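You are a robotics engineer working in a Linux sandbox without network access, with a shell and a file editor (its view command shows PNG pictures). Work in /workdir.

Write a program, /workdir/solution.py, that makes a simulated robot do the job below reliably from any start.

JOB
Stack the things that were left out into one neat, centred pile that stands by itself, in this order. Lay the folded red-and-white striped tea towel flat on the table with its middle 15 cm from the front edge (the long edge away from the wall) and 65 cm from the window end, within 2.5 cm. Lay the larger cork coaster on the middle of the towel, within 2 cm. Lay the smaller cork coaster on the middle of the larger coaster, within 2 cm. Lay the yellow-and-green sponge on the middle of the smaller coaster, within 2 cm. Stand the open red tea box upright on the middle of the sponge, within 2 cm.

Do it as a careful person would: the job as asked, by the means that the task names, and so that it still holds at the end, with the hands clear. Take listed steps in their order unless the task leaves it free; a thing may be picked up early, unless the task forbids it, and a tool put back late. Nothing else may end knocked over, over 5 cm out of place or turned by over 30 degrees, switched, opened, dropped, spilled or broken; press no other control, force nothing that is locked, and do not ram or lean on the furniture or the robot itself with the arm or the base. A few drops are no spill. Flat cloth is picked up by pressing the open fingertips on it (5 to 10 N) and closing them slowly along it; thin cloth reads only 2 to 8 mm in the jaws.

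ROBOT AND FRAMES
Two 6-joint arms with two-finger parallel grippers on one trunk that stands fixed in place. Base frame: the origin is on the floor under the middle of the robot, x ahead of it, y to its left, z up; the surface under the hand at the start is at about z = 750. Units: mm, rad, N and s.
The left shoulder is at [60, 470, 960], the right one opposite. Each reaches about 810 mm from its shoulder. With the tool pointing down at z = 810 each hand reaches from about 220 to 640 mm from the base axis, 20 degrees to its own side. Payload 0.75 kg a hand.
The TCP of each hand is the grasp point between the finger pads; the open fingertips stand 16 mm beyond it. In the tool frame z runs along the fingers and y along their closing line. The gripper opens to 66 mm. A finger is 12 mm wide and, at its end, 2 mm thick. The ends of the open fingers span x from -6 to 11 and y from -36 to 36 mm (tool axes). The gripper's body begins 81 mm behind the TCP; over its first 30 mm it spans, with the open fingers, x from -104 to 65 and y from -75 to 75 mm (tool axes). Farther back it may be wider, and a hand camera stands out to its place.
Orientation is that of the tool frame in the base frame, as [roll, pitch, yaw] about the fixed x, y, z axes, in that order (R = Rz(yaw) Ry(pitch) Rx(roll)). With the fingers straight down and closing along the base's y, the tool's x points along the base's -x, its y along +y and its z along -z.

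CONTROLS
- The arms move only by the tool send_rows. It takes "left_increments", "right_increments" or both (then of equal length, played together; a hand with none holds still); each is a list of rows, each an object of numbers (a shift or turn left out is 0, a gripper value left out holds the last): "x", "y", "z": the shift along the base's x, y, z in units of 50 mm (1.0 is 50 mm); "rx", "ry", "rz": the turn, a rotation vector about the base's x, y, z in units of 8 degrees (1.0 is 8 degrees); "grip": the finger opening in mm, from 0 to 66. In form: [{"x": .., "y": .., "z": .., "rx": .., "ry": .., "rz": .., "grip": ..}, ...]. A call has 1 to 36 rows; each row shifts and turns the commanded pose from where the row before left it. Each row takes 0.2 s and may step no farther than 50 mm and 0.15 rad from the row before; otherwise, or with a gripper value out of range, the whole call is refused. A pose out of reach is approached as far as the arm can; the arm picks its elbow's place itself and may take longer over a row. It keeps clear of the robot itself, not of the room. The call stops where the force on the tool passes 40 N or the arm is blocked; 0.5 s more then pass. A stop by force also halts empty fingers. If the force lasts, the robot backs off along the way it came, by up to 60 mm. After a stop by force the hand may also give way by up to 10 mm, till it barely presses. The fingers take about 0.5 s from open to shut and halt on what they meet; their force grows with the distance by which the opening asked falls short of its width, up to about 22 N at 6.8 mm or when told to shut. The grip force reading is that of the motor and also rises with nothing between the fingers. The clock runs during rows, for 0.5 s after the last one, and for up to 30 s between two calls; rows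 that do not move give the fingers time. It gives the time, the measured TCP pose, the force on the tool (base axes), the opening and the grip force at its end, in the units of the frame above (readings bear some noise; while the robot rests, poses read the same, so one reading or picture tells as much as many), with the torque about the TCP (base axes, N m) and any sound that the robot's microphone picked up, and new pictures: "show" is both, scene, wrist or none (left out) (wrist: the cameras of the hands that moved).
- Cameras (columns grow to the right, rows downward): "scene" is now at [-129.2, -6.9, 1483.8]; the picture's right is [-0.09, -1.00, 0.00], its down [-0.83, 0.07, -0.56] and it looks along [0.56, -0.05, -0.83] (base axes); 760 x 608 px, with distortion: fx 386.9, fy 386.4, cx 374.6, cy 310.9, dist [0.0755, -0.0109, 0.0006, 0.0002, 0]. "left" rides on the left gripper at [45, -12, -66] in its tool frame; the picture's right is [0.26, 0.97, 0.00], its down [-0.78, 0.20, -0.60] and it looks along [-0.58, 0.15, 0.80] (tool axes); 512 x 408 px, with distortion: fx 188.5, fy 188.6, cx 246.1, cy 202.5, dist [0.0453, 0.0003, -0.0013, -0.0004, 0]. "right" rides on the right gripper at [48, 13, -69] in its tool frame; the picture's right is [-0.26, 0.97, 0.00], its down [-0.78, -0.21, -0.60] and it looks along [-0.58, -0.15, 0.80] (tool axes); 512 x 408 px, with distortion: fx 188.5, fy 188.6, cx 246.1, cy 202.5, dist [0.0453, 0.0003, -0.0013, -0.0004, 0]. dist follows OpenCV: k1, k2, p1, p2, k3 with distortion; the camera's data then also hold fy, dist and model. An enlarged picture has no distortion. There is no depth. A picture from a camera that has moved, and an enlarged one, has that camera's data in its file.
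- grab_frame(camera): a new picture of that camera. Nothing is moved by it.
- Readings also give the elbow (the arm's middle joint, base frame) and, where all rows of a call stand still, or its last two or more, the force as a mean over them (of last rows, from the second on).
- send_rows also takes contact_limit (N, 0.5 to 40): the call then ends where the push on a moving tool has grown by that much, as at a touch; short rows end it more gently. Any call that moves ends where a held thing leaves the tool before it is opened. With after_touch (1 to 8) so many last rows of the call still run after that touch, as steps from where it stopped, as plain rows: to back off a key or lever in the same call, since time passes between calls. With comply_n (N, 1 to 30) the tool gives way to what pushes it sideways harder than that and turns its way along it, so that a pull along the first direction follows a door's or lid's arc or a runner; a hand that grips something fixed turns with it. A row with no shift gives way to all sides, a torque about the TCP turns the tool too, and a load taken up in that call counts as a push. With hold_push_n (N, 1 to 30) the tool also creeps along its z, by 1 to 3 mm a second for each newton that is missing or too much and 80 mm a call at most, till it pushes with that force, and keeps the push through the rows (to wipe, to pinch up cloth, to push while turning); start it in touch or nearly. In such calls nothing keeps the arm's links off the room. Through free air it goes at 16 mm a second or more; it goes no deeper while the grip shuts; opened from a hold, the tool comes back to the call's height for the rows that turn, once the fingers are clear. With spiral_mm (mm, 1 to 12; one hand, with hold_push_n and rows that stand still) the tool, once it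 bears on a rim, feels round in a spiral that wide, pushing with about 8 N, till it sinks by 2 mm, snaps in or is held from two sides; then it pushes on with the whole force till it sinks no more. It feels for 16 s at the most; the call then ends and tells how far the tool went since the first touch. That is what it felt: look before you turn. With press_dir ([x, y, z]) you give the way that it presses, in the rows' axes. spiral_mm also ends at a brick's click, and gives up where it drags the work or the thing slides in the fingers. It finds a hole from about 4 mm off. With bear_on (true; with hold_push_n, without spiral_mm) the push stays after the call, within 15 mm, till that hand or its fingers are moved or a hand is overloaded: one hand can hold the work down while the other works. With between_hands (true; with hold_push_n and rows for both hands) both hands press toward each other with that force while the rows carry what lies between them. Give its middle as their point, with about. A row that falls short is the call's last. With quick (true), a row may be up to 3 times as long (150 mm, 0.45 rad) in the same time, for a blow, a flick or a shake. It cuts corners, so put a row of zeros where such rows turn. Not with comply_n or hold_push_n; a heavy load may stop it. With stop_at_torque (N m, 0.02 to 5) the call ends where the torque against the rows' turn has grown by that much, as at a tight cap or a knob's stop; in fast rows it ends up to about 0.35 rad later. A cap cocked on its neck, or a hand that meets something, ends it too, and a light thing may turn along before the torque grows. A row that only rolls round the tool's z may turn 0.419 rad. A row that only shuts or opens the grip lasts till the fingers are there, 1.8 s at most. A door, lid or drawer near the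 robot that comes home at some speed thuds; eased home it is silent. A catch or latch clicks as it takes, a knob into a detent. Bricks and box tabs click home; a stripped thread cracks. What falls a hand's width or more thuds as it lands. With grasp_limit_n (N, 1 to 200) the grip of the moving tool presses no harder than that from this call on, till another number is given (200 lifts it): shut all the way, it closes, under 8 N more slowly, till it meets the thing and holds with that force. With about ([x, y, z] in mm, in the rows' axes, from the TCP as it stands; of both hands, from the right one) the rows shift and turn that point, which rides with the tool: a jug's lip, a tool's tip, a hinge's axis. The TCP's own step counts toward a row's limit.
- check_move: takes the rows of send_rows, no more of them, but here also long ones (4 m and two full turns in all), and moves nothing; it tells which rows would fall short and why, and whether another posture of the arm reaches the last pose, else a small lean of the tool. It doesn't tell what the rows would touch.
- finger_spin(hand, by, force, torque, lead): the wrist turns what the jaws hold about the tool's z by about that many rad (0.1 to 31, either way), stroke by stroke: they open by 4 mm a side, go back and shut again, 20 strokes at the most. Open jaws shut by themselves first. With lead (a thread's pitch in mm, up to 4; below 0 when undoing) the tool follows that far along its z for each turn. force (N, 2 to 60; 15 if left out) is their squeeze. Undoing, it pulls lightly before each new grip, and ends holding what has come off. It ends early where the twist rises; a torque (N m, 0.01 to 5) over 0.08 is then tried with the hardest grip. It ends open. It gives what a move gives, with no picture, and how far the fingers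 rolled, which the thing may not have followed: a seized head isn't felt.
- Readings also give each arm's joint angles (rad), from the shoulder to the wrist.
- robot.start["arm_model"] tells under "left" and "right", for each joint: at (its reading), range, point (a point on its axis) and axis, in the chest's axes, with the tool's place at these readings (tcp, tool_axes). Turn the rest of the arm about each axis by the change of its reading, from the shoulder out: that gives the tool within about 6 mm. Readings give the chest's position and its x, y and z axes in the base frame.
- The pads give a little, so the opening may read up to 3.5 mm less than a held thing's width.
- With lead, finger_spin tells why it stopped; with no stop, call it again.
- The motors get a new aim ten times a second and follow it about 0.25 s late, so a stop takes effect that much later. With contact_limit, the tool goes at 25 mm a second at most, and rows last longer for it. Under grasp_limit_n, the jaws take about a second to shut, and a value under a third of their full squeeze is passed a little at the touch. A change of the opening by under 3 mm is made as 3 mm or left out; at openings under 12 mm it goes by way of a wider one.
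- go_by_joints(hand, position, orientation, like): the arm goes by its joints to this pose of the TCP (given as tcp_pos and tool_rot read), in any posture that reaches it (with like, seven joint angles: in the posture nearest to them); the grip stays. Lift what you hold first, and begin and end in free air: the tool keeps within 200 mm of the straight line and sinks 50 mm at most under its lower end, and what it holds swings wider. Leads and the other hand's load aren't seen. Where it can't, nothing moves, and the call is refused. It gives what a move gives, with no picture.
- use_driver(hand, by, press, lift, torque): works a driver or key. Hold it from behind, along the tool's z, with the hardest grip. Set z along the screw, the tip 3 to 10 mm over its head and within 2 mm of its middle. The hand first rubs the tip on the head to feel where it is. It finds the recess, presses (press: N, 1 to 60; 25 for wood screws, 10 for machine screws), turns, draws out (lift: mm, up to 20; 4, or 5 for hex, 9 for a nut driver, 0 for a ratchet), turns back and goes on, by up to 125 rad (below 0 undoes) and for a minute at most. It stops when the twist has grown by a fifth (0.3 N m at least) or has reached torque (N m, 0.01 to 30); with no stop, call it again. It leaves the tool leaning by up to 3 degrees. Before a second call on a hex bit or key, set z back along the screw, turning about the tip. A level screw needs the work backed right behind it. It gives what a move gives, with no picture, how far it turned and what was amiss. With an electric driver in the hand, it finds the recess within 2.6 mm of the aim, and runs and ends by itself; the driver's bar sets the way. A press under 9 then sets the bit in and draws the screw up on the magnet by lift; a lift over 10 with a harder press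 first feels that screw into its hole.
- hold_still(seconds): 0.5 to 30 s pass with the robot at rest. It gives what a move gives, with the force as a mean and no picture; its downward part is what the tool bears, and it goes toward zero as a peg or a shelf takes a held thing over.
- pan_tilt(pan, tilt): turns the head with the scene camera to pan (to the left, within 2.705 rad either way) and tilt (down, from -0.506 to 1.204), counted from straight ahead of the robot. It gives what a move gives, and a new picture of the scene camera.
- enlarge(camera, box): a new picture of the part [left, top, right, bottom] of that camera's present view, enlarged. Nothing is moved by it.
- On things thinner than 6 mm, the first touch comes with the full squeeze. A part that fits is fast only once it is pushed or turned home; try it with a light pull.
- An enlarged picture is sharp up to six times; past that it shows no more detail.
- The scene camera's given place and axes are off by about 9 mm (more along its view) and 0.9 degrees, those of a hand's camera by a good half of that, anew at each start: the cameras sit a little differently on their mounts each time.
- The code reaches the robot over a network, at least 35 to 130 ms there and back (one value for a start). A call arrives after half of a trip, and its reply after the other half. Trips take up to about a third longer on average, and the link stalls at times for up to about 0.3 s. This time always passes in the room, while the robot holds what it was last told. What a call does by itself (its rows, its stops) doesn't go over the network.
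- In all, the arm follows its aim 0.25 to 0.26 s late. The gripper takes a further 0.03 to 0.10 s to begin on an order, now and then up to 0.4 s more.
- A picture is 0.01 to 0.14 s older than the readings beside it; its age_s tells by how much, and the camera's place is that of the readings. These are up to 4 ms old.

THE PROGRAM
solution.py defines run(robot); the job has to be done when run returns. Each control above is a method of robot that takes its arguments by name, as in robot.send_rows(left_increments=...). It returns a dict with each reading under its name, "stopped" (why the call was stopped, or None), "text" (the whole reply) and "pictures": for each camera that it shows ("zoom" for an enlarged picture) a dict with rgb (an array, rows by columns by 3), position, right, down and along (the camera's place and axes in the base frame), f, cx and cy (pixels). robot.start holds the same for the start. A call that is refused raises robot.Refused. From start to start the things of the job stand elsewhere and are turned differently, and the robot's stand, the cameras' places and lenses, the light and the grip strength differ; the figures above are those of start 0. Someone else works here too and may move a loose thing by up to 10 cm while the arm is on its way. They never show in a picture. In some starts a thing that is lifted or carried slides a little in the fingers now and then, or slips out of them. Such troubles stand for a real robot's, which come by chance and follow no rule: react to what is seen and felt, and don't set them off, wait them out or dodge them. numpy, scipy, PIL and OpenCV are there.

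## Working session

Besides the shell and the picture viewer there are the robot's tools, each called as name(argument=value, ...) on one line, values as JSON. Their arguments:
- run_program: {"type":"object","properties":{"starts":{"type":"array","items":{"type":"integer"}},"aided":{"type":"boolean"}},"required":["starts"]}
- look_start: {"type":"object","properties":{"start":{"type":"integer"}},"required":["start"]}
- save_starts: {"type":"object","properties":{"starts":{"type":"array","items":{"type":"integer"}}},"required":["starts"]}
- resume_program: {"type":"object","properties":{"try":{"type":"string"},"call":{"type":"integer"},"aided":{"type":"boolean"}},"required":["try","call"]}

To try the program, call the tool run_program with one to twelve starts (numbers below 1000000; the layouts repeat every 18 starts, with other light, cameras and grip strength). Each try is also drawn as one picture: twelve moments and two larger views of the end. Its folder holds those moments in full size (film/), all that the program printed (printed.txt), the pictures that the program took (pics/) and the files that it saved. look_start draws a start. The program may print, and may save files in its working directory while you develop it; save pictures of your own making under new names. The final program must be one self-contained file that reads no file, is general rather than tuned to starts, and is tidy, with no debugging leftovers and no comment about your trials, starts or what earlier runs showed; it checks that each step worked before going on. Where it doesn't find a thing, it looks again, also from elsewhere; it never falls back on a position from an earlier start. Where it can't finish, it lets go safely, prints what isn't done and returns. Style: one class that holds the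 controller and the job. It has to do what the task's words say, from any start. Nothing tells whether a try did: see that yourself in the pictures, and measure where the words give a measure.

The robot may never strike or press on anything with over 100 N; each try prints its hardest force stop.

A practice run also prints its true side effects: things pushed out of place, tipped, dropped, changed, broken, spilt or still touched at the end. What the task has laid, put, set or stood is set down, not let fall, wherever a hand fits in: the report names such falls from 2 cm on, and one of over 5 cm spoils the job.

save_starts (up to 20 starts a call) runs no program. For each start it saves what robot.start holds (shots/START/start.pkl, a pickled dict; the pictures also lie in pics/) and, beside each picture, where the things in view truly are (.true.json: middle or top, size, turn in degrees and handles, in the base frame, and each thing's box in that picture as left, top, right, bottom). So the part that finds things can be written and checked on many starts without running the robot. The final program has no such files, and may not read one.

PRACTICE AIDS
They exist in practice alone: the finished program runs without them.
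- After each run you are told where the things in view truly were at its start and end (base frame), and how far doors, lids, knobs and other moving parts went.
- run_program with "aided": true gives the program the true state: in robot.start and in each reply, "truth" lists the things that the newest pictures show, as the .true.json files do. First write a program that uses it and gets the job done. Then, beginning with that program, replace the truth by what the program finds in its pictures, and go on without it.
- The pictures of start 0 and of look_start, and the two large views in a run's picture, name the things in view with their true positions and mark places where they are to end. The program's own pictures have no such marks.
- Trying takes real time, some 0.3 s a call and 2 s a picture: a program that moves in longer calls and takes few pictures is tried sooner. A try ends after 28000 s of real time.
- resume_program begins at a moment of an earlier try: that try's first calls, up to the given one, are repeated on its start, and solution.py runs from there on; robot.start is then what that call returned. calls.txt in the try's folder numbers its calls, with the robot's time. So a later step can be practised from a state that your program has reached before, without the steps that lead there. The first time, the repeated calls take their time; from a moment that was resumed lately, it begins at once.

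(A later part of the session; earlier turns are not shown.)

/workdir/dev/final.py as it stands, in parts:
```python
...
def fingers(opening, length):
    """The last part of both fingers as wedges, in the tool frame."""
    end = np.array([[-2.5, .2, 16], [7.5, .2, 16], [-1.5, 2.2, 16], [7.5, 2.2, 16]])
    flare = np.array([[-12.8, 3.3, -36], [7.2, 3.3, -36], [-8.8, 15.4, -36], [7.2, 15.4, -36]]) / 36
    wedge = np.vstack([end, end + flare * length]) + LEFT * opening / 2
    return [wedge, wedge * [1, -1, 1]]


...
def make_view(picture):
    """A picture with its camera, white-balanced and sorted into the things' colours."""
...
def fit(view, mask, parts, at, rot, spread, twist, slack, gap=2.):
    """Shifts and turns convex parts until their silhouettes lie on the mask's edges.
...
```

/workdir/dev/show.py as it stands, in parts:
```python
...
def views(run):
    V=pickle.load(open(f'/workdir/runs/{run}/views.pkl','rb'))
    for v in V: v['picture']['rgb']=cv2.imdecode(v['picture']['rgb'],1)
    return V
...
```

```bash
cd /workdir; sed -n 700,1060p dev/final.py
```

```text
    def find_goal(self, towel):
        """The towel's place, measured from the table's window end and front edge.

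        Where the robot's own stand may hide the front edge, the hand's camera looks at it.
        """
        window = table_edge(self.scene, np.array([towel.at[0] + 200, 0, TABLE]), -LEFT, 1100, 250)
        front = table_edge(self.scene, np.array([towel.at[0] + 50, 0, TABLE]), -AHEAD, 500, 400)
        if front.at[0] < STAND_SHADOW:
            self.hidden = [np.array([front.at[0] - 50, towel.at[1], TABLE]) + slab(100, 300, 1, 0)]
            towel = self.confirm(TOWEL, towel, 20)
            self.swing_to('left', np.array([front.at[0] + 25, towel.at[1], 990.]), tool(-15 * DEG, 90 * DEG))
            view = self.hand_look('left', TOWEL, towel, 56.)
            blank_out(view, body(TOWEL, towel), 6)
            edge = table_edge(view, at_height(towel.at, TABLE), -AHEAD, 400, 200, faint=.7)
            front.at = front.at + front.normal * np.clip((edge.at - front.at) @ front.normal, 0, 45)
            self.skew['left'], self.offset['left'] = np.eye(3), np.zeros(3)
            self.park('left')
            self.confirm(TOWEL, towel, 5)
        normals = np.array([window.normal, front.normal])
        reaches = [window.at @ window.normal - FROM_WINDOW, front.at @ front.normal - FROM_FRONT]
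        return np.r_[np.linalg.solve(normals[:, :2], reaches), TABLE]

    def slide_towel(self, towel, spin=0.):
        """Presses the open fingertips on the towel and slides it to its place, turning it by spin.

        A towel that already bears something is pressed on its border.
        """
        azimuth, top = bearing(self.goal - SHOULDER['left']) - spin, towel.at + TOWEL.half * UP
        if self.pile[1:]:
            azimuth += wrap(bearing(towel.rot[:, 0]) - azimuth, TOWEL.period)
            top = top - 66 * heading(azimuth)
        rot = tool(azimuth, 78 * DEG)
        self.swing_to('left', top + 140 * UP, rot)
        if self.pile[1:]:
            self.hand_look('left', TOWEL, towel, 42.)
        self.move('left', top + 15 * UP, rot, grip=OPEN)
        towel = self.confirm(TOWEL, towel, 10)
        pressing = dict(hold_push_n=6, press_dir=[0, 0, -1])
        try:
            self.play({'left': [{}] * 8}, **pressing)
            for _ in range(3):
                tip, rot = self.pose('left')
                self.play({'left': rows_for(at_height(self.goal - towel.at, 0), UP * spin, 10.) + [{}]}, **pressing)
                moved = at_height(self.pose('left')[0] - tip, 0)
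                towel, spin = self.measure(TOWEL, towel.at + moved, turn(UP * spin) @ towel.rot, least=.25), 0.
                if not towel or apart(towel.at, self.goal) < 5:
                    break
        finally:
            self.lift_off('left')

    def lay_towel(self, towel):
        """Slides the towel, which lies flat already, to its place and squares it to the table."""
        if self.goal is None:
            self.goal = self.find_goal(towel)
        self.slide_towel(towel, -wrap(bearing(towel.rot[:, 0]), TOWEL.period))

    def follow_towel(self):
        """Looks where the pile's towel is now, and tells how far that is from its place."""
        before = self.pile[0][1]
        now = self.measure(TOWEL, before.at, before.rot, least=.3) or self.find(TOWEL)
        if apart(now.at, before.at) > 5:
            spin = turn(UP * wrap(bearing(now.rot[:, 0]) - bearing(before.rot[:, 0]), TOWEL.period))
            self.pile = [(kind, Record(at=now.at + spin @ (seen.at - before.at), rot=spin @ seen.rot))
                         for kind, seen in self.pile]
        return apart(now.at, self.goal)

    def keep_pile(self):
        """Draws the pile back by its towel if it has been shifted."""
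        if self.pile and self.follow_towel() > CENTRED + 5:
            self.slide_towel(self.pile[0][1])
            self.let_go()
            self.follow_towel()

    # ------------------------------------------------------------ carrying

    def take_hold(self, hand):
        self.holder, self.trail = hand, []
        self.check_hold(hand)

    def in_hand(self, hand, seen):
        """How a thing sits in the hand."""
        tip, rot = self.pose(hand)
        return Record(at=rot.T @ (seen.at - tip), rot=rot.T @ seen.rot)

    def carry(self, hand, kind, held, spin=0.):
        """Carries the held thing low over the table, forth or back first, and lifts it only beside the pile.

        On the way it is turned by half of spin; the hand's orientation for the whole turn is returned.
        """
        tip, rot = self.pose(hand)
        (x, y, z), target = tip + rot @ held.at, self.top()
        side, high = np.clip(y, target[1] - 190, target[1] + 190), target[2] + kind.half + 26
        if side == y:
            way = [(x, y, high), (target[0], y, high)]
        else:
            way = [(x, y, z + 28), (target[0], y, z + 28), (target[0], side, z + 28), (target[0], side, high)]
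        for leg, place in enumerate(way):
            turned = turn(UP * spin / 2 * min(leg, 1)) @ rot
            self.move(hand, place - turned @ held.at, turned, step=12., free=False)
        return turn(UP * spin) @ rot

    def watch(self, hand, kind, held, freedom=1.):
        """How the thing sits in the hand now, as far as the scene camera can tell."""
        tip, rot = self.pose(hand)
        rise, *tilt = freedom * np.array(kind.play)
        seen = self.measure(kind, tip + rot @ held.at, rot @ held.rot, 28., rise, tilt, least=.3)
        return self.in_hand(hand, seen) if seen else held

    def lower(self, hand, kind, held, rot, normal, gaps, azimuth=None):
        """Lowers the held thing on to the pile by way of the gaps, correcting for how it sits."""
        for gap in gaps:
            rot = onto((rot @ held.rot)[:, 2], normal) @ rot
            if azimuth is not None:
                rot = turn(UP * wrap(azimuth - bearing((rot @ held.rot)[:, 0]), kind.period)) @ rot
            depth = -(kind.shape @ (rot @ held.rot)[2]).min()
            tip = self.top() + (depth + gap) * UP - rot @ held.at
            if gap == gaps[-1]:
                self.move(hand, tip, rot, step=4., free=False)
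            else:
                self.settle(hand, tip, rot, 2.5)
                held = self.watch(hand, kind, held, 1. if gap == gaps[0] else .3)
        return held

    # ------------------------------------------------------------ coasters

    def pinch_coaster(self, coaster):
        """Takes a raised coaster by its overhanging rim, with the fingers nearly level."""
        azimuth = bearing(coaster.at - SHOULDER['left']) - 13 * DEG
        rot, inward = tool(azimuth, 20 * DEG, -90 * DEG), heading(azimuth)
        self.swing_to('left', coaster.at - 110 * inward + 110 * UP, rot)
        self.grip('left', OPEN)
        for back, up, span in ((105, 50, 42.), (72, 10, 14.), (58, 3, 10.)):
            self.settle('left', coaster.at - back * inward + up * UP, rot, span / 4, step=12.)
            self.hand_look('left', COASTER, coaster, span)
        self.settle('left', coaster.at - 41.5 * inward + .5 * UP, rot, 2., step=6.)
        self.grip('left', 50, 38, 28, 20, 14, 0, wait=4, grasp_limit_n=200)
        self.take_hold('left')
        self.underway = True
        self.move('left', self.pose('left')[0] + 50 * UP, rot, step=8., free=False)
        return Record(at=41.5 * UP, rot=onto(UP, LEFT * np.sign(rot[2, 1])))

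    def best_clasp(self, coaster):
        """For each hand, its way outward from the coaster and how it leans.

        The hands must be within reach and clear of each other and of the tall things.
        """
        box = self.find(BOX)
        posts = self.stands + [box.at + k * lengthwise(box) + BOX.half * UP for k in (-40, 0, 40)]

        def leans(hand, angle):
            outward = heading((angle - 90 * SIDE[hand]) * DEG)
            tips = [place + 55 * outward for place in (coaster.at, self.top())]
            for out, back in product((12, 22, 32), (0, 12, 24)):
                rot = Rotation.from_euler('xyz', [SIDE[hand] * out, -back, angle], True).as_matrix() @ DOWN
                reach = min(600 * (.98 - stretch(hand, tip - rot @ TIP, rot)) for tip in tips)
                room = min(reach, 12, *(room_for(tip, rot, posts) for tip in tips))
                yield Record(outward=outward, rot=rot, out=out, room=room,
                             strain=abs(out - 24) + back + abs(angle) / 2)

        pairs = [(left, right) for angle in range(-45, 31, 15)
                 for left, right in product(leans('left', angle), leans('right', angle)) if left.out + right.out > 40]
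        left, right = max(pairs, key=lambda pair: min(lean.room for lean in pair) - sum(lean.strain for lean in pair) / 30)
        if min(left.room, right.room) < -3:
            raise RuntimeError('the hands have no room at the coaster')
        return dict(left=left, right=right)

    def clasp_coaster(self, coaster):
        """Lifts a coaster that has no free rim between the shut fingers of both hands, and lays it on the pile."""
        coaster = self.measure(COASTER, coaster.at, coaster.rot, 12., 4., (8, 8), least=.2) or coaster
        clasp = self.best_clasp(coaster)
        rims = {hand: 62 * onto(UP, coaster.rot[:, 2]) @ lean.outward for hand, lean in clasp.items()}
        for hand, lean in clasp.items():
            lookout = self.pile[0][1].at + 70 * lean.outward - 50 * AHEAD + 130 * UP
            self.swing_to(hand, lookout + 50 * UP, lean.rot)
            self.move(hand, lookout, lean.rot, grip=OPEN)
            self.hand_look(hand, *self.pile[0], 42.)
            self.grip(hand, 0, grasp_limit_n=200)
        self.move_both({hand: coaster.at + rims[hand] + 110 * UP - self.pose(hand)[0] for hand in SIDE}, 15.)
        for hand, lean in clasp.items():
            self.settle(hand, coaster.at + rims[hand] + 14 * UP, lean.rot, 2.5, step=12.)
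        self.confirm(COASTER, coaster, 6)
        for hand, lean in clasp.items():
            self.move(hand, coaster.at + rims[hand] - 7 * UP, lean.rot, step=4., free=False)
        self.move_both({hand: UP * (self.tcp(hand)[0] - self.wish[hand][0]) for hand in SIDE}, 4.)
        self.move_both({hand: -20 * lean.outward for hand, lean in clasp.items()}, 3.)
        at = at_height(coaster.at, max(self.top()[2], coaster.at[2]) + 20)
        self.move_both({hand: at - coaster.at - .8 * UP * rims[hand] for hand in SIDE}, 6.)
        for gap in (20, 9):
            seen = self.measure(COASTER, at, None, 20., 6., (5, 5), least=.2)
            if seen and seen.at[2] < at[2] - 14:
                raise RuntimeError('the coaster has not come along')
            shift, at = self.top() + gap * UP - (seen.at if seen else at), self.top() + gap * UP
            self.move_both(dict.fromkeys(SIDE, shift), 6.)
        self.move_both({hand: 22 * lean.outward for hand, lean in clasp.items()}, 4.)
        self.underway = False

    def lay_coaster(self, coaster):
        """Lays a coaster down far rim first and draws the fingers out from it."""
        if coaster.at[2] < RAISED:
            return self.clasp_coaster(coaster)
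        held = self.pinch_coaster(coaster)
        inward = heading(-50 * DEG)
        rot = tool(-50 * DEG, 24 * DEG, -90 * DEG)
        self.move('left', at_height(self.top(), self.pose('left')[0][2] - 20) - rot @ held.at, rot, step=15.)
        self.lower('left', COASTER, held, rot, turn(24 * DEG * np.cross(UP, inward)) @ UP, (90, 14, -3))
        tip, rot = self.pose('left')
        self.holder, self.underway = None, False
        self.move('left', tip + 6 * inward, rot, count=15, grip=60, free=False)
        self.move('left', tip - 25 * inward + 3 * UP, rot, step=5., free=False)
        self.move('left', tip - 35 * inward + 70 * UP, rot, grip=OPEN)
        self.swing_to('left', tip - 35 * inward + 170 * UP, tool(-50 * DEG, 50 * DEG, -90 * DEG))

    # ------------------------------------------------------------ sponge

    def best_corner(self, sponge):
        """A top corner of the sponge and the tool's orientation for it.

        Best is one that faces the robot and the pile, within reach and clear of the coasters' stands.
        """
        options = []
        for signs in np.array([[1, 1, 0], [1, -1, 0], [-1, 1, 0], [-1, -1, 0]]):
            corner = sponge.at + sponge.rot @ (signs * [48, 33, 0]) + SPONGE.half * UP
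            inward = heading(bearing(-sponge.rot @ signs))
            crowded = any(apart(corner, stand) < 130 for stand in self.stands)
            for pitch in (76, 64, 52):
                rot = tool(bearing(inward), pitch * DEG)
                far = stretch('left', corner + 26 * inward + 50 * UP - rot @ TIP, rot) > .97
                options.append((pitch + inward @ [40, 12, 0] - 200 * crowded - 400 * far, corner, inward, rot))
        return max(options, key=lambda option: option[0])[1:]

    def take_sponge(self, sponge):
        """Pinches the sponge across a corner, as it is as wide as the open jaws."""
        corner, inward, rot = self.best_corner(sponge)
        self.swing_to('left', self.in_reach('left', corner + 150 * UP, rot), rot)
        self.grip('left', OPEN)
        for up, span in ((50, 42.), (12, 14.)):
            self.settle('left', corner + 20 * inward + up * UP, rot, span / 4)
            self.hand_look('left', SPONGE, sponge, span)
        self.settle('left', corner + 20 * inward - 24 * UP, rot, 2.5, step=6.)
        self.move('left', corner + 26 * inward - 24 * UP, rot, step=4., free=False)
        self.grip('left', 50, 38)
        if self.squeeze('left') < 2.8:
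            self.grip('left', 33)
        self.take_hold('left')
        return self.in_hand('left', sponge)

    def release_sponge(self, held):
        """Backs out of the sponge's corner and sees that it doesn't cling to a finger."""
        self.holder = None
        tip, rot = self.pose('left')
        outward = -heading(bearing(rot[:, 2]))
        for _ in range(3):
            self.grip('left', 46, 56, OPEN)
            lying = self.measure(SPONGE, self.top() + SPONGE.half * UP, rot @ held.rot, least=.25)
            self.move('left', tip + 14 * outward + 3 * UP, rot, step=4., free=False)
            self.move('left', tip + 22 * outward + 22 * UP, rot, step=6., free=False)
            again = lying and self.measure(SPONGE, lying.at, lying.rot, least=.25)
            if not lying or (again and apart(again.at, lying.at) < 9):
                return
            self.move('left', tip + 14 * outward, rot, step=6., free=False)
            self.move('left', tip, rot, step=4., free=False)
            self.grip('left', 50)
        raise RuntimeError('the sponge clings to a finger')

    def lay_sponge(self, sponge):
        """Lays the sponge along the table, turned so that the hand ends on its own side of the pile."""
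        held = self.take_sponge(sponge)
        azimuth = bearing(self.pose('left')[1][:, 2])
        spin = wrap(azimuth - bearing(sponge.rot[:, 0]), 180 * DEG) - 90 * DEG - azimuth
        rot = self.carry('left', SPONGE, held, spin)
        self.release_sponge(self.lower('left', SPONGE, held, rot, UP, (26, 12, 2), 90 * DEG))

    # ------------------------------------------------------------ tea box

    def aim_right_hand(self, rot):
        """Learns where the right hand really is from one look at the sponge on the pile."""
        above = self.top() + [-10, -70, 170]
        self.swing_to('right', self.in_reach('right', above, rot), rot)
        if self.right_aim is None:
            self.move('right', self.top() + [0, -25, 70], rot, grip=OPEN)
            self.hand_look('right', *self.pile[-1], 42.)
            self.right_aim = self.skew['right'], self.offset['right']
            self.move('right', self.in_reach('right', above, rot), rot)
        self.skew['right'], self.offset['right'] = self.right_aim

    def lay_box(self, box):
        """Carries the open box by its near wall and stands it along the sponge."""
        along = lengthwise(box)
        rot = tool(bearing(along), 62 * DEG)
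        wall = box.at - 28 * np.cross(along, UP) + BOX.half * UP
        self.aim_right_hand(rot)
        self.move('right', self.in_reach('right', wall + 100 * UP, rot), rot, step=30.)
        self.move('right', wall + 50 * UP, rot, grip=42)
        self.settle('right', wall + 18 * UP, rot, 2.5)
        self.confirm(BOX, box, 6)
        self.move('right', wall - 22 * UP, rot, step=6., free=False)
        self.grip('right', 0, wait=7, grasp_limit_n=10)
        self.take_hold('right')
        held = self.in_hand('right', box)
        rot = self.carry('right', BOX, held)
        self.lower('right', BOX, held, rot, UP, (26, 9, -3), bearing(self.pile[-1][1].rot[:, 0]))
        self.holder = None
        self.grip('right', 16, 23, 30)
        tip, rot = self.pose('right')
        self.move('right', tip + 60 * UP, rot, step=6., free=False)

    # ------------------------------------------------------------ the job

    def let_go(self):
        """Puts back what a hand still holds, the way it came, and takes the hands away."""
        holder, self.holder = self.holder, None
        if holder and self.holds(holder):
            for tip, rot in reversed(self.trail):
                self.move(holder, tip, rot, step=10., free=False)
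            self.grip(holder, min(self.opening(holder) + 25, OPEN))
        for hand in SIDE:
            tip, rot = self.pose(hand)
            if tip[2] < 920:
                self.move(hand, self.in_reach(hand, tip - 45 * rot[:, 2], rot), rot, step=8., free=False)
            self.park(hand)

    def stack(self, kind, lay):
        """Lays a thing on the pile, and anew until it is seen to lie centred there."""
        seen = None
        for _ in range(TRIES):
            try:
                if not seen:
                    self.keep_pile()
                lay(seen or self.find(kind))
            except RuntimeError as trouble:
                print('Looking again, as %s.' % trouble)
            self.let_go()
            seen = self.goal is not None and self.on_pile(kind)
            if seen and apart(seen.at, self.top()) < CENTRED and not self.underway:
                self.pile.append((kind, seen))
                return
        raise RuntimeError('the %s does not come to its place' % kind.name)

    def run(self):
        ways = [self.lay_towel, self.lay_coaster, self.lay_coaster, self.lay_sponge, self.lay_box]
        try:
            self.let_go()
            self.calibrate()
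            for kind, lay in zip(ORDER, ways):
                self.stack(kind, lay)
            if self.follow_towel() > CENTRED + 10:
                raise RuntimeError('the pile has shifted from its place')
            print('The pile stands.')
        except RuntimeError as trouble:
            with suppress(RuntimeError):
                self.let_go()
            print('Not done, as %s.' % trouble)
            for kind in ORDER[len(self.pile):]:
                print('Not in its place: %s.' % kind.name)


def run(robot):
    PileJob(robot).run()
```

```bash
cd /workdir; cat dev/tail.py; cat dev/x6.py; cat dev/mk.py; cat dev/ed.py; cat dev/show.py; ls dev runs | head -150
```

```text
# ======== development tail (not part of the final program) ========
import re, pickle, traceback, time
np.set_printoptions(precision=1, suppress=True, linewidth=200)
_LOG, _VIEWS, _T = [], [], {}
def _say(*a): _LOG.append(re.sub(r'\[ +', '[', re.sub(' +', ' ', ' '.join(str(x) for x in a))))
_fit, _make, _edge = fit, make_view, table_edge
def make_view(p):
    v = _make(p); v.no = len(_VIEWS); _VIEWS.append(dict(picture=p, fits=[], state=_T.get('state'), truth=_T.get('truth'), call=_T.get('n'))); return v
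def fit(view, mask, parts, at, rot, *a, **k):
    r = _fit(view, mask, parts, at, rot, *a, **k); V = _VIEWS[view.no]
    V['blind'] = np.packbits(view.blind > 0); V['cam'] = (view.position, view.axes)
    V['fits'].append(dict(px=[outline(view, r.at + p @ r.rot.T)[1] for p in parts], at=r.at, rot=r.rot, at0=at, rot0=rot, support=r.support, share=r.share)); return r
def table_edge(*a, **k):
    r = _edge(*a, **k); _say('   edge', r.at, r.normal * 100); return r
def _brief(x):
    if isinstance(x, Record):
        if hasattr(x, 'name'): return x.name
        if hasattr(x, 'no'): return 'view%d' % x.no
        if hasattr(x, 'at'): return '<%s yaw %.0f tilt %.1f%s>' % (x.at, bearing(x.rot[:, 0]) / DEG, np.arccos(np.clip(x.rot[2, 2], -1, 1)) / DEG, ' sup %.2f sh %.2f' % (x.support, x.share) if hasattr(x, 'share') else '')
    if isinstance(x, np.ndarray) and x.ndim == 2: return 'R'
    if isinstance(x, dict): return ' '.join('%s out %s z %s w %.0f' % (h[0], l.outward[:2], l.rot[:, 2] * 100, l.room) for h, l in x.items())
    if isinstance(x, list): return '[' + ', '.join(_brief(y) for y in x) + ']'
    return str(x)
def _true(kind, near):
    c = [t for t in _T.get('truth') or [] if kind.name in t['name']]
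    if not c: return ''
    t = min(c, key=lambda t: np.linalg.norm(np.array(t['centre']) - near)); return 'TRUE %s yaw %s tilt %s' % (t['centre'], t.get('yaw'), t.get('tilt'))
def _wrap(name):
    f = getattr(PileJob, name)
    def g(self, *a, **k):
        if name.startswith(('lay_', 'take_s', 'pinch', 'slide', 'let_go', 'lower', 'clasp', 'rescue', 'release')): _say('==', name, *map(_brief, a[:2]))
        try: r = f(self, *a, **k)
        except Exception as e:
            if not getattr(e, 'told', 0): _say('!!', name, repr(e)); e.told = 1
            raise
        if name in ('move', 'swing_to', 'grip'):
            h = a[0]; _say('  #%d' % _T['n'], name, h[0], self.pose(h)[0], '' if name == 'grip' else self.pose(h)[0] - a[1], 'F', np.round(self.state[h + '_wrist_force']), 'op', self.opening(h), self.state[h + '_grasp_force'], np.round(self.joints(h) / DEG).astype(int))
        elif name == 'move_both':
            for h in SIDE: _say('  #%d' % _T['n'], 'both', h[0], self.pose(h)[0], self.tcp(h)[0] - self.wish[h][0], 'F', np.round(self.state[h + '_wrist_force']))
        elif name == 'measure': _say(' v%d measure' % (len(_VIEWS) - 1), a[0].name, 'exp', a[1], _brief(r), _true(a[0], a[1]))
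        elif name == 'hand_look': F = _VIEWS[-1]['fits'][-1]; _say(' v%d look' % (len(_VIEWS) - 1), a[1].name, 'off', self.offset[a[0]], 'skew', turn_of(self.skew[a[0]]) / DEG, 'sup %.2f sh %.2f' % (F['support'], F['share']), 'mount %.2f' % self.mount[a[0]].share, self.mount[a[0]].at)
        elif name == 'calibrate': _say('head', turn_of(self.head_turn) / DEG * 10, self.head_shift)
        elif name in ('find_goal', 'watch'): _say('  ', name, _brief(r))
        return r
    setattr(PileJob, name, g)
for _n in [n for n in vars(PileJob) if n in ('move', 'swing_to', 'grip', 'measure', 'hand_look', 'hand_view', 'calibrate', 'find_goal', 'watch', 'slide_towel', 'let_go', 'lower') or n.startswith(('lay_', 'take_s', 'pinch', 'clasp_c', 'move_both', 'rescue', 'release'))]: _wrap(_n)
_call = PileJob.call
def _logged(self, control, **k):
    r = _call(self, control, **k); _T['n'] = _T.get('n', 0) + 1; _T['state'] = {k: v for k, v in self.state.items() if k not in ('pictures', 'text', 'truth', 'arm_model')}
    if r.get('pictures'): _T['truth'] = r.get('truth')
    if r.get('stopped'): _say('  STOP', r['stopped'][:75], '|', r['text'][:0])
    if 'sound' in r and r['sound']: _say('  SOUND', r['sound'])
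    return r
PileJob.call = _logged
def run(robot):
    job = PileJob(robot)
    try: (EXPERIMENT if 'EXPERIMENT' in globals() else PileJob.run)(job)
    except Exception: _say(traceback.format_exc()); print(traceback.format_exc()[-400:])
    finally:
        _say('t', job.state['t']); open('log.txt', 'w').write('\n'.join(_LOG) + '\n')
        for V in _VIEWS: V['picture'] = dict(V['picture'], rgb=cv2.imencode('.png', V['picture']['rgb'])[1])
        pickle.dump(_VIEWS, open('views.pkl', 'wb'))
def EXPERIMENT(job):
    rng = np.random.RandomState(int(abs(job.tcp('left')[0].sum()) * 10))
    done, play = set(), job.play
    def slipping(rows, **k):
        own = rows.get('left', [])
        if job.holder == 'left' and job.underway and len(own) > 11 and len(job.pile) not in done:
            done.add(len(job.pile)); n = int(rng.uniform(.3, .95) * len(own)); _say('== opening in row', n, 'of', len(own))
            own[n]['grip'] = 14.; play({'left': own[:n + 3]}); job.aim['left'] = job.tcp('left'); job.grip('left', 0)
            job.check_hold('left')
        return play(rows, **k)
    job.play = slipping
    del ORDER[3:]
    job.run()
import sys
s=open('/workdir/dev/final.py').read()
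if 'clean' not in sys.argv:
    s+=open('/workdir/dev/tail.py').read()
    for f in sys.argv[1:]: s+='\n'+open(f).read()
open('/workdir/solution.py','w').write(s); compile(s,'solution.py','exec')
import re
P='/workdir/dev/final.py'
def rep(a,b,n=1):
    s=open(P).read(); assert s.count(a)>=1,('missing',a[:60]); assert n==0 or s.count(a)==n,('count',s.count(a),a[:60]); open(P,'w').write(s.replace(a,b))
def fn(name,new):
    """replace a def (module level or method) by new text"""
    s=open(P).read(); m=re.search(r'^( *)def %s\(.*\n'%name,s,re.M); assert m,name; ind=m.group(1)
    e=re.compile(r'\n+(?= {0,%d}[^ \n)])'%len(ind)).search(s,m.end()); end=e.start()+1 if e else len(s)
    new=new.strip('\n')
    if not new: end=e.end()
    open(P,'w').write(s[:m.start()]+(new+'\n' if new else '')+s[end:])
# python3 dev/show.py RUNDIR cols width v1 v2-v5 ...
import sys; sys.path.insert(0,'/workdir/dev')
from ds import *
def views(run):
    V=pickle.load(open(f'/workdir/runs/{run}/views.pkl','rb'))
    for v in V: v['picture']['rgb']=cv2.imdecode(v['picture']['rgb'],1)
    return V
def drawn(v):
    im=v['picture']['rgb'].copy()
    if 'blind' in v:
        b=np.unpackbits(v['blind'])[:im.shape[0]*im.shape[1]].reshape(im.shape[:2]); cv2.drawContours(im,cv2.findContours(b,cv2.RETR_LIST,cv2.CHAIN_APPROX_NONE)[0],-1,(60,60,255),1)
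    for f in v['fits']:
        for px in f['px']:
            for p in px[::2]: cv2.circle(im,tuple(np.int32(np.round(p))),1,(0,255,255),-1)
    return im
if __name__=='__main__':
    ims=[];lab=[]; cols,w=int(sys.argv[1]),int(sys.argv[2])
    for a in sys.argv[3:]:
        if '_' in a: V=views(a); r=a; continue
        for i in (range(int(a.split('-')[0]),min(int(a.split('-')[1])+1,len(V))) if '-' in a else [int(a)]):
            ims.append(drawn(V[i])); lab.append(f'{r[-8:]} v{i} '+' '.join('%.2f'%f['share'] for f in V[i]['fits']))
    sheet(ims,cols,w,labels=lab)
dev:
__pycache__
base.py
cams.pkl
col.py
core.py
ds.py
ed.py
final.py
final_v1.py
final_v2.py
fingers.py
fingers2.py
lag.py
mk.py
rect.py
res.py
shapes.py
sheet.py
show.py
stat.py
t1.py
t10.py
t11.py
t12.py
t13.py
t14.py
t2.py
t3.py
t4.py
t5.py
t6.py
t7.py
t8.py
t9.py
tail.py
vis.py
x1.py
x2.py
x3.py
x4.py
x5.py
x6.py

runs:
002_start0
003_start15
004_start0
005_start3
006_start4
007_start1
008_start0
008_start10
008_start2
008_start5
008_start9
009_start1
010_start18
010_start21
010_start25
010_start26
010_start28
010_start30
010_start32
010_start33
010_start35
011_start1
012_start0
013_start13
013_start15
013_start6
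013_start9
014_start1
014_start10
014_start11
014_start12
014_start2
014_start3
014_start4
014_start5
014_start7
014_start8
015_start7
016_start1
016_start10
016_start11
016_start8
017_start36
017_start38
017_start39
017_start41
017_start43
017_start45
017_start48
017_start50
017_start52
017_start53
018_start41
018_start52
019_start11
019_start41
019_start52
019_start53
020_start47
020_start54
020_start55
020_start56
020_start57
020_start58
020_start59
020_start60
020_start61
020_start62
020_start63
020_start64
021_start10
021_start11
021_start7
022_start11
023_start11
024_start7
025_start11
026_start25
026_start28
026_start54
026_start55
026_start58
026_start9
```

```bash
cd /workdir; cat dev/ds.py | head -30; cat > dev/t15.py <<'EOF'
import sys; sys.path.insert(0,'/workdir/dev')
from show import *
import final as F
np.set_printoptions(precision=1,suppress=True,linewidth=200)
for run in sys.argv[1:]:
    V=views(run); out={'left':[], 'right':[]}
    for i,v in enumerate(V):
        p=v['picture']
        if p['rgb'].shape[1]!=512 or abs(p['f']-188)>30: continue
        s=v['state']; hand=min(F.SIDE,key=lambda h:np.linalg.norm(np.array(s[h+'_tcp_pos'])-p['position']))
        if s[hand+'_opening']<63: continue
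        view=F.make_view(p); tcp=np.array(s[hand+'_tcp_pos']); rot=F.Rotation.from_euler('xyz',s[hand+'_tool_rot']).as_matrix()
        view.position,view.axes=rot.T@(view.position-tcp),rot.T@view.axes
        seen=F.Record(at=np.zeros(3)); r=[]
        for k in range(4):
            seen=F.fit(view,view.colours['finger'].astype(np.float32),F.fingers(s[hand+'_opening'],30),seen.at,np.eye(3),6.,.3,.5,gap=1.)
            if k in(1,3): r.append('%s %.2f'%(seen.at,seen.share))
        out[hand].append('v%d '%i+' > '.join(r))
    for h in out: print(run,h[0],' | '.join(out[h][:4]))
EOF
python3 dev/t15.py 026_start25 026_start28 026_start54 026_start55 026_start58 026_start9
```

```text
import pickle, numpy as np, cv2, glob
STARTS=[18,21,25,26,28,30,32,33,35]
def load(k,run='010'): return pickle.load(open(f'/workdir/runs/{run}_start{k}/pics.pkl','rb'))
def sheet(ims,cols,w,out='/workdir/pics/s.png',labels=None):
    o=[]
    for i,im in enumerate(ims):
        if im.ndim==2: im=np.dstack([im]*3)
        im=np.ascontiguousarray(im.astype(np.uint8)); h=int(im.shape[0]*w/im.shape[1]); im=cv2.resize(im,(w,h),interpolation=cv2.INTER_AREA if w<im.shape[1] else cv2.INTER_CUBIC)
        if labels: cv2.putText(im,str(labels[i]),(3,12),0,.42,(255,255,0),1,cv2.LINE_AA)
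        o.append(im)
    h=max(i.shape[0] for i in o); rows=(len(o)+cols-1)//cols; W=np.zeros((h*rows,w*cols,3),np.uint8)
    for k,im in enumerate(o): W[(k//cols)*h:(k//cols)*h+im.shape[0],(k%cols)*w:(k%cols+1)*w]=im
    cv2.imwrite(out,W[...,::-1])
026_start25 l v3 [-3.   2.8  1. ] 0.69 > [-2.9  2.8  0.9] 0.69 | v8 [-2.7  1.9  1.1] 0.69 > [-2.7  1.9  1.1] 0.70 | v18 [-2.5  4.3  1.5] 0.49 > [-2.5  4.3  1.6] 0.49 | v19 [-2.7  4.3  1.6] 0.43 > [-2.7  4.4  1.6] 0.43
026_start25 r v4 [ -0.8   6.5 -10.7] 0.58 > [ -0.8   6.5 -10.7] 0.58 | v26 [ -1.8   6.9 -10.8] 0.62 > [ -1.8   6.9 -10.8] 0.62 | v51 [ -1.4   7.  -10.7] 0.59 > [ -1.4   7.  -10.7] 0.59 | v66 [ -1.6   6.8 -10.8] 0.61 > [ -1.6   6.8 -10.8] 0.61
026_start28 l v3 [-1.2 -0.9  6.4] 0.65 > [-1.2 -0.9  6.4] 0.65 | v15 [-1.3  0.9  6.2] 0.52 > [-1.3  0.9  6.1] 0.51 | v16 [-12.5  11.4  31.7] 0.31 > [-13.   11.7  33.7] 0.31 | v17 [-5.8  4.2  9.5] 0.20 > [-5.6  4.   8.9] 0.20
026_start28 r v4 [-0.7  2.5  3.8] 0.60 > [-0.7  2.5  3.8] 0.60 | v23 [-1.6  2.2  3.9] 0.67 > [-1.6  2.2  3.9] 0.67 | v29 [-1.5  2.7  3.8] 0.68 > [-1.5  2.7  3.8] 0.68
026_start54 l v3 [ 3.6 -3.5  0.8] 0.57 > [ 3.6 -3.5  0.8] 0.57 | v8 [ 3.8 -3.6  0.5] 0.67 > [ 3.8 -3.6  0.5] 0.67 | v18 [ 3.8 -2.2  0.2] 0.39 > [ 3.8 -2.2  0.2] 0.39 | v19 [ 3.6 -2.1 -0.2] 0.42 > [ 3.6 -2.1 -0.2] 0.42
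026_start54 r v4 [1.3 3.6 1.7] 0.43 > [0.1 4.2 3.7] 0.40
026_start55 l v3 [ 1.6 -5.  -3. ] 0.61 > [ 1.6 -5.  -3. ] 0.61 | v19 [-1.8 -0.7  3.3] 0.29 > [-1.9 -0.6  3.5] 0.29 | v20 [-4.5  2.  10.2] 0.22 > [-22.7  14.4  16.3] 0.23 | v21 [-22.   14.2  18.4] 0.17 > [-21.   15.1  32.3] 0.19
026_start55 r v4 [ 2.1  0.3 -2.8] 0.59 > [ 2.1  0.3 -2.8] 0.59 | v27 [ 2.5  0.1 -2.4] 0.67 > [ 2.5  0.1 -2.4] 0.67 | v43 [ 2.   0.2 -2.4] 0.69 > [ 2.   0.2 -2.4] 0.69
026_start58 l v3 [-1.6 -0.1 -3.1] 0.62 > [-1.6 -0.1 -3.1] 0.62 | v16 [-1.7  0.5 -4.3] 0.49 > [-1.7  0.5 -4.3] 0.49 | v17 [-1.6  0.3 -4.2] 0.47 > [-1.6  0.3 -4.2] 0.47 | v18 [-1.7  0.3 -4.4] 0.45 > [-1.7  0.3 -4.4] 0.45
026_start58 r v4 [-9.8  3.6 14.8] 0.38 > [-11.3   4.3  17.6] 0.39 | v24 [-6.2  2.1  6.3] 0.68 > [-6.2  2.1  6.3] 0.68 | v33 [-6.3  1.7  5.8] 0.69 > [-6.3  1.7  5.8] 0.69 | v41 [-6.3  2.2  6.4] 0.68 > [-6.3  2.2  6.4] 0.68
026_start9 l v3 [0.5 0.9 6. ] 0.67 > [0.5 0.9 6. ] 0.67 | v15 [0.7 2.3 6.3] 0.49 > [0.7 2.3 6.3] 0.48 | v16 [0.4 1.9 6.5] 0.38 > [0.4 2.  6.5] 0.37 | v17 [0.5 2.7 6.8] 0.34 > [0.5 2.7 6.8] 0.34
026_start9 r v4 [3.6 8.1 1.1] 0.35 > [3.7 8.1 1. ] 0.35 | v23 [5.5 2.6 0.7] 0.63 > [5.5 2.5 0.7] 0.63 | v29 [5.4 2.5 1. ] 0.64 > [5.4 2.5 1. ] 0.64 | v35 [5.6 2.4 1. ] 0.64 > [5.6 2.4 1. ] 0.64
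```

```bash
cd /workdir; grep -n -B6 -A6 '!!' runs/020_start58/log.txt | cut -c1-170 | head -40; grep -h 'look' runs/020_start*/log.txt | grep sponge | awk '{print}' | cut -c1-100 | head -30
```

```text
34- #35 move l [523.7 -60. 851.1] [-1.6 -0.8 0. ] F [-13. 14. 6.] op 66.0 0.0 [43 50 78 -48 -25 127]
35- v16 look coaster off [-3.1 7.7 -5.7] skew [-0.8 1.4 0. ] sup 0.88 sh 0.88 mount 0.50 [-1.9 0.2 -4.3]
36- #37 move l [532.3 -74.3 848. ] [-0.6 -0.4 -0.6] F [-13. 14. 7.] op 66.0 0.1 [43 53 73 -50 -23 129]
37- #38 grip l [531.1 -75.8 849. ] F [-9. 10. 8.] op 6.5 33.0 [43 53 73 -52 -23 131]
38- #39 move l [530.9 -74.3 899.6] [-0.2 1.5 0.6] F [10. -11. -10.] op 4.8 32.8 [43 47 74 -63 -20 143]
39- STOP stopped in row 14 (left hand): the held thing left the tool; the commanded | 
40:!! move RuntimeError('the left hand has lost its hold')
41-== let_go
42- #41 move l [368.4 82.5 929. ] [3.8 -4. 12.5] F [8. -8. -10.] op 0.0 26.1 [51 10 134 1 -33 87]
43- #42 swing_to l [321.3 430.2 1055.8] [1.3 0.2 0.8] F [2. -2. -8.] op 0.0 25.6 [9 -18 106 0 91 8]
44- v17 measure coaster exp [396.7 37.4 769.7] <[455.9 -11.9 769.5] yaw -2 tilt 0.1 sup 1.00 sh 1.00> TRUE [454.0, -1.0, 770.0] yaw -84.0 tilt 0
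45-== lay_coaster <[455.9 -11.9 769.5] yaw -2 tilt 0.1 sup 1.00 sh 1.00>
46-== slide coaster <[455.9 -11.9 769.5] yaw -2 tilt 0.1 sup 1.00 sh 1.00>
47- #44 swing_to l [456.2 -13.8 913.7] [0.3 -1.9 1.2] F [-14. 16. -2.] op 0.0 25.1 [50 59 19 0 90 -1]
48:!! hand_look RuntimeError('the tea towel is not where it was')
49-== let_go
50- #46 move l [437.4 8.2 959.1] [-0.2 -1.1 1.4] F [23. -28. 7.] op 0.0 25.9 [51 45 38 0 85 -2]
51- #47 swing_to l [320.4 430.2 1055.4] [0.4 0.2 0.4] F [12. -2. 5.] op 0.0 25.9 [9 -18 106 0 91 9]
52- v19 measure coaster exp [396.7 37.4 769.7] <[455.9 -11.9 769.5] yaw 1 tilt 0.1 sup 0.99 sh 0.99> TRUE [454.0, -1.0, 770.0] yaw -84.0 tilt 0
53-== lay_coaster <[455.9 -11.9 769.5] yaw 1 tilt 0.1 sup 0.99 sh 0.99>
54-== slide coaster <[455.9 -11.9 769.5] yaw 1 tilt 0.1 sup 0.99 sh 0.99>
55- #49 swing_to l [456. -13.3 915.8] [0.1 -1.4 3.3] F [-2. 3. 3.] op 0.0 25.2 [50 58 20 0 89 -2]
56:!! hand_look RuntimeError('the tea towel is not where it was')
57-== let_go
58- #51 move l [437.7 9. 961.7] [0.4 -0.9 1.9] F [18. -21. 2.] op 0.0 25.6 [50 44 39 0 84 -2]
59- #52 swing_to l [320.7 430.9 1055.6] [0.7 0.9 0.6] F [12. -3. 5.] op 0.0 25.8 [9 -18 106 0 91 9]
60- v21 measure coaster exp [396.7 37.4 769.7] <[455.9 -11.9 769.5] yaw 2 tilt 0.1 sup 1.00 sh 1.00> TRUE [454.0, -1.0, 770.0] yaw -84.0 tilt 0
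61-== lay_coaster <[455.9 -11.9 769.5] yaw 2 tilt 0.1 sup 1.00 sh 1.00>
62-== slide coaster <[455.9 -11.9 769.5] yaw 2 tilt 0.1 sup 1.00 sh 1.00>
63- #54 swing_to l [456. -12.7 913.3] [0.1 -0.8 0.8] F [-13. 16. -2.] op 0.0 25.2 [50 59 19 0 90 -2]
64:!! hand_look RuntimeError('the tea towel is not where it was')
65-== let_go
66- #56 move l [437.8 8.6 957.8] [0.2 -1.6 0.4] F [18. -22. 3.] op 0.0 25.7 [50 45 37 1 85 -2]
67- #57 swing_to l [320.7 430.5 1055.2] [0.7 0.5 0.2] F [12. -3. 4.] op 0.0 25.8 [9 -18 106 0 91 9]
68- v23 measure coaster exp [396.7 37.4 769.7] <[455.9 -11.9 769.5] yaw -3 tilt 0.1 sup 1.00 sh 1.00> TRUE [454.0, -1.0, 770.0] yaw -84.0 tilt 0
69-== lay_coaster <[455.9 -11.9 769.5] yaw -3 tilt 0.1 sup 1.00 sh 1.00>
70-== slide coaster <[455.9 -11.9 769.5] yaw -3 tilt 0.1 sup 1.00 sh 1.00>
71- #59 swing_to l [456. -12.8 915.1] [0.1 -0.9 2.6] F [-10. 11. 1.] op 0.0 25.9 [50 59 19 1 90 -2]
72:!! hand_look RuntimeError('the tea towel is not where it was')
73-== let_go
 v35 look sponge off [9.8 -7.6 -3.1] skew [-3.7 0.2 4.8] sup 0.98 sh 0.88 mount 0.67 [8.4 -2.2 -6. ]
 v36 look sponge off [10.8 -7.8 -2.1] skew [-4. -0.1 4.7] sup 0.97 sh 0.77 mount 0.67 [8.4 -2.2 -6. 
 v45 look sponge off [11.1 -5.6 3. ] skew [-0.9 1.3 -1.5] sup 0.98 sh 0.98 mount 0.67 [-4.4 -1.2 -9.
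 v31 look sponge off [-8.5 -1.6 0.7] skew [1.5 -0.5 0.4] sup 1.00 sh 0.97 mount 0.69 [3.3 -1.1 -11.4
 v32 look sponge off [-7.9 -2.6 -0.5] skew [0.6 -0.5 0.1] sup 1.00 sh 0.78 mount 0.69 [3.3 -1.1 -11.
 v41 look sponge off [-7.1 -8.1 9.2] skew [-1.3 -1.9 2.5] sup 0.99 sh 0.98 mount 0.68 [-2. -0.5 -2.4
 v31 look sponge off [-9.4 7.1 -0.4] skew [-3.3 2. 6.6] sup 0.98 sh 0.92 mount 0.59 [-1.4 3.3 6.7]
 v32 look sponge off [-11.4 5.8 0.2] skew [-3.8 2.9 6.7] sup 0.99 sh 0.73 mount 0.68 [-1.1 3.4 6.7]
 v41 look sponge off [-10.2 9.2 -1. ] skew [3.7 -1.6 -0.7] sup 0.99 sh 0.93 mount 0.69 [1.2 1.4 4.6]
 v31 look sponge off [-3.8 -7.3 3.7] skew [0.2 1.1 -2.1] sup 0.97 sh 0.80 mount 0.66 [1.4 4.2 -2.7]
 v32 look sponge off [-5.7 -7.1 3.5] skew [0.6 2.3 -1.9] sup 0.96 sh 0.72 mount 0.66 [1.4 4.2 -2.7]
 v41 look sponge off [-4.9 -1.7 0.6] skew [2.2 -1.1 2.4] sup 1.00 sh 0.78 mount 0.68 [6.4 -0.6 -1.4]
 v31 look sponge off [-2.2 14.4 -0.9] skew [-0.4 -1.8 -3.9] sup 0.99 sh 0.86 mount 0.67 [-3.5 -1.3 7
 v32 look sponge off [1.4 11.9 -0.7] skew [-1.4 -3.8 -4. ] sup 1.00 sh 0.74 mount 0.67 [-3.5 -1.3 7.
 v41 look sponge off [-5.1 7.2 0.2] skew [1.5 4.9 -4.5] sup 0.98 sh 0.98 mount 0.68 [0.5 -3.4 -4.9]
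 v31 look sponge off [9.2 -0.3 1.5] skew [-0.8 -1.1 2.4] sup 0.97 sh 0.87 mount 0.68 [2.6 -4.5 3.8]
 v32 look sponge off [9.1 0.1 1.3] skew [-0.7 -1.5 2.4] sup 0.99 sh 0.73 mount 0.68 [2.6 -4.5 3.8]
 v41 look sponge off [8.4 1.1 9.7] skew [-1.1 -3. 3.4] sup 1.00 sh 1.00 mount 0.69 [6.2 2.2 3.9]
 v30 look sponge off [-5.4 14.5 1.9] skew [-0.1 -0.2 1.4] sup 1.00 sh 0.87 mount 0.68 [0.9 -2.4 -3.8
 v31 look sponge off [-5. 13.5 0.8] skew [-0.6 -0.3 1.5] sup 1.00 sh 0.77 mount 0.68 [0.9 -2.4 -3.8]
 v40 look sponge off [-5.1 7.8 2.1] skew [1.1 -2.8 2.5] sup 1.00 sh 1.00 mount 0.69 [-1.1 -2.7 -3.4]
 v32 look sponge off [-3.2 3.6 2.8] skew [0.1 -0.4 1.1] sup 1.00 sh 0.90 mount 0.69 [-2.4 0.2 3.9]
 v33 look sponge off [-3. 2.7 1.5] skew [-0.5 -0.4 1.2] sup 1.00 sh 0.76 mount 0.69 [-2.4 0.2 3.9]
 v39 look sponge off [-4.2 1. 1.2] skew [-1.2 0.1 1.1] sup 0.98 sh 0.90 mount 0.69 [-2.4 0.2 3.9]
 v40 look sponge off [-3.6 1.2 0.8] skew [-1. -0.1 1. ] sup 1.00 sh 0.72 mount 0.69 [-2.4 0.2 3.9]
 v49 look sponge off [-4.9 -3.3 4.2] skew [0.5 -1.9 1.6] sup 0.99 sh 0.85 mount 0.68 [3.4 -1.1 -0.5]
 v30 look sponge off [23. -1.7 3.4] skew [-2. 0.3 1.1] sup 0.99 sh 0.88 mount 0.70 [-1.5 1. -6. ]
 v31 look sponge off [22.6 -3.1 2.6] skew [-2.6 0.7 0.9] sup 1.00 sh 0.76 mount 0.70 [-1.5 1. -6. ]
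 v40 look sponge off [22. -6. -1.3] skew [0.9 -1.3 -0.7] sup 1.00 sh 0.84 mount 0.63 [5.4 1.8 -1.1]
```

```bash
cd /workdir; for s in 54 25; do echo == $s; grep -A14 'opening in row' runs/026_start$s/log.txt | grep -v '#' | cut -c1-190 | head -12; done; for s in 55 58 9 28; do echo == $s;  grep 'clasp_coaster <\|opening in row' runs/026_start$s/log.txt | cut -c1-150 | head -5; done
```

```text
== 54
== opening in row 7 of 16
!! move RuntimeError('the left hand has lost its hold')
== let_go
 v21 measure coaster exp [346. 41.4 769.9] None TRUE [457.0, -48.0, 788.0] yaw 164.0 tilt 133
 v22 measure tea towel exp [346. 41.4 758.4] <[346. 41.5 758.3] yaw -1 tilt 0.6 sup 0.97 sh 0.97> TRUE [354.0, 48.0, 758.0] yaw 89.0 tilt 0
 v24 measure coaster exp [568.3 68.2 828.5] <[545.3 64.2 850.5] yaw -1 tilt 0.0 sup 1.00 sh 1.00> TRUE [550.0, 70.0, 853.0] yaw -90.0 tilt 0
 v25 measure coaster exp [543.3 -469.7 796.9] None TRUE [457.0, -48.0, 788.0] yaw 164.0 tilt 133
 v26 measure coaster exp [543.3 -469.7 796.9] None TRUE [457.0, -48.0, 788.0] yaw 164.0 tilt 133
 v27 measure coaster exp [831. -183.2 806.6] None TRUE [550.0, 70.0, 853.0] yaw -90.0 tilt 0
 v28 measure coaster exp [831. -183.2 806.6] None TRUE [550.0, 70.0, 853.0] yaw -90.0 tilt 0
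 v29 measure coaster exp [469.5 -56.6 760.5] None TRUE [457.0, -48.0, 788.0] yaw 164.0 tilt 133
 v30 measure coaster exp [469.5 -56.6 760.5] <[453.9 -55.3 782.8] yaw -5 tilt 47.0 sup 0.93 sh 0.93> TRUE [457.0, -48.0, 788.0] yaw 164.0 tilt 133
== 25
== opening in row 14 of 17
!! move RuntimeError('the left hand has lost its hold')
== let_go
 v21 measure coaster exp [382.5 50.5 769.7] <[381.3 61.4 769.6] yaw 2 tilt 0.1 sup 0.97 sh 0.97> TRUE [394.0, 58.0, 770.0] yaw -78.0 tilt 0
== lay_coaster <[381.3 61.4 769.6] yaw 2 tilt 0.1 sup 0.97 sh 0.97>
== clasp_coaster <[381.3 61.4 769.6] yaw 2 tilt 0.1 sup 0.97 sh 0.97>
 v22 measure coaster exp [381.3 61.4 769.6] <[381.5 61.4 769.3] yaw 1 tilt 0.4 sup 0.99 sh 0.99> TRUE [394.0, 58.0, 770.0] yaw -78.0 tilt 0
 v24 measure tea box exp [408.3 -109.2 789. ] <[408.1 -110.1 789.1] yaw 90 tilt 0.1 sup 0.93 sh 0.93> TRUE [421.0, -113.0, 789.0] yaw -90.0 tilt 0
 v25 look tea towel off [12.2 -3.6 1. ] skew [-0.2 0.7 2.1] sup 0.86 sh 0.79 mount 0.69 [-3. 2.8 1. ]
--
== opening in row 7 of 16
!! move RuntimeError('the left hand has lost its hold')
== 55
== opening in row 14 of 16
== clasp_coaster <[386.2 70.5 769.7] yaw -2 tilt 0.1 sup 0.99 sh 0.99>
== opening in row 5 of 16
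== clasp_coaster <[393.2 50.3 775.7] yaw -1 tilt 0.1 sup 0.95 sh 0.39>
== 58
== opening in row 15 of 17
== clasp_coaster <[392.8 46. 769.5] yaw 1 tilt 0.1 sup 0.99 sh 0.99>
== clasp_coaster <[394.7 36.4 769.6] yaw 1 tilt 0.1 sup 0.99 sh 0.99>
== clasp_coaster <[395.7 37.1 769.6] yaw 1 tilt 0.1 sup 0.98 sh 0.98>
== clasp_coaster <[397.2 37.4 769.6] yaw 1 tilt 0.1 sup 0.98 sh 0.98>
== 9
== opening in row 10 of 16
== clasp_coaster <[504.4 12.1 769.4] yaw -1 tilt 0.0 sup 0.99 sh 0.99>
== clasp_coaster <[504.4 12.1 769.4] yaw -1 tilt 0.0 sup 0.99 sh 0.99>
== clasp_coaster <[504.4 12. 769.4] yaw -1 tilt 0.0 sup 0.99 sh 0.99>
== clasp_coaster <[504.4 12. 769.4] yaw -1 tilt 0.1 sup 0.99 sh 0.99>
== 28
== opening in row 7 of 17
== clasp_coaster <[495.4 23.6 769.8] yaw -0 tilt 0.1 sup 0.95 sh 0.95>
== clasp_coaster <[495.5 23.6 769.8] yaw -0 tilt 0.1 sup 0.96 sh 0.96>
== clasp_coaster <[495.5 23.6 769.8] yaw 1 tilt 0.1 sup 0.95 sh 0.95>
== clasp_coaster <[495.5 23.6 769.8] yaw -0 tilt 0.1 sup 0.95 sh 0.95>
```

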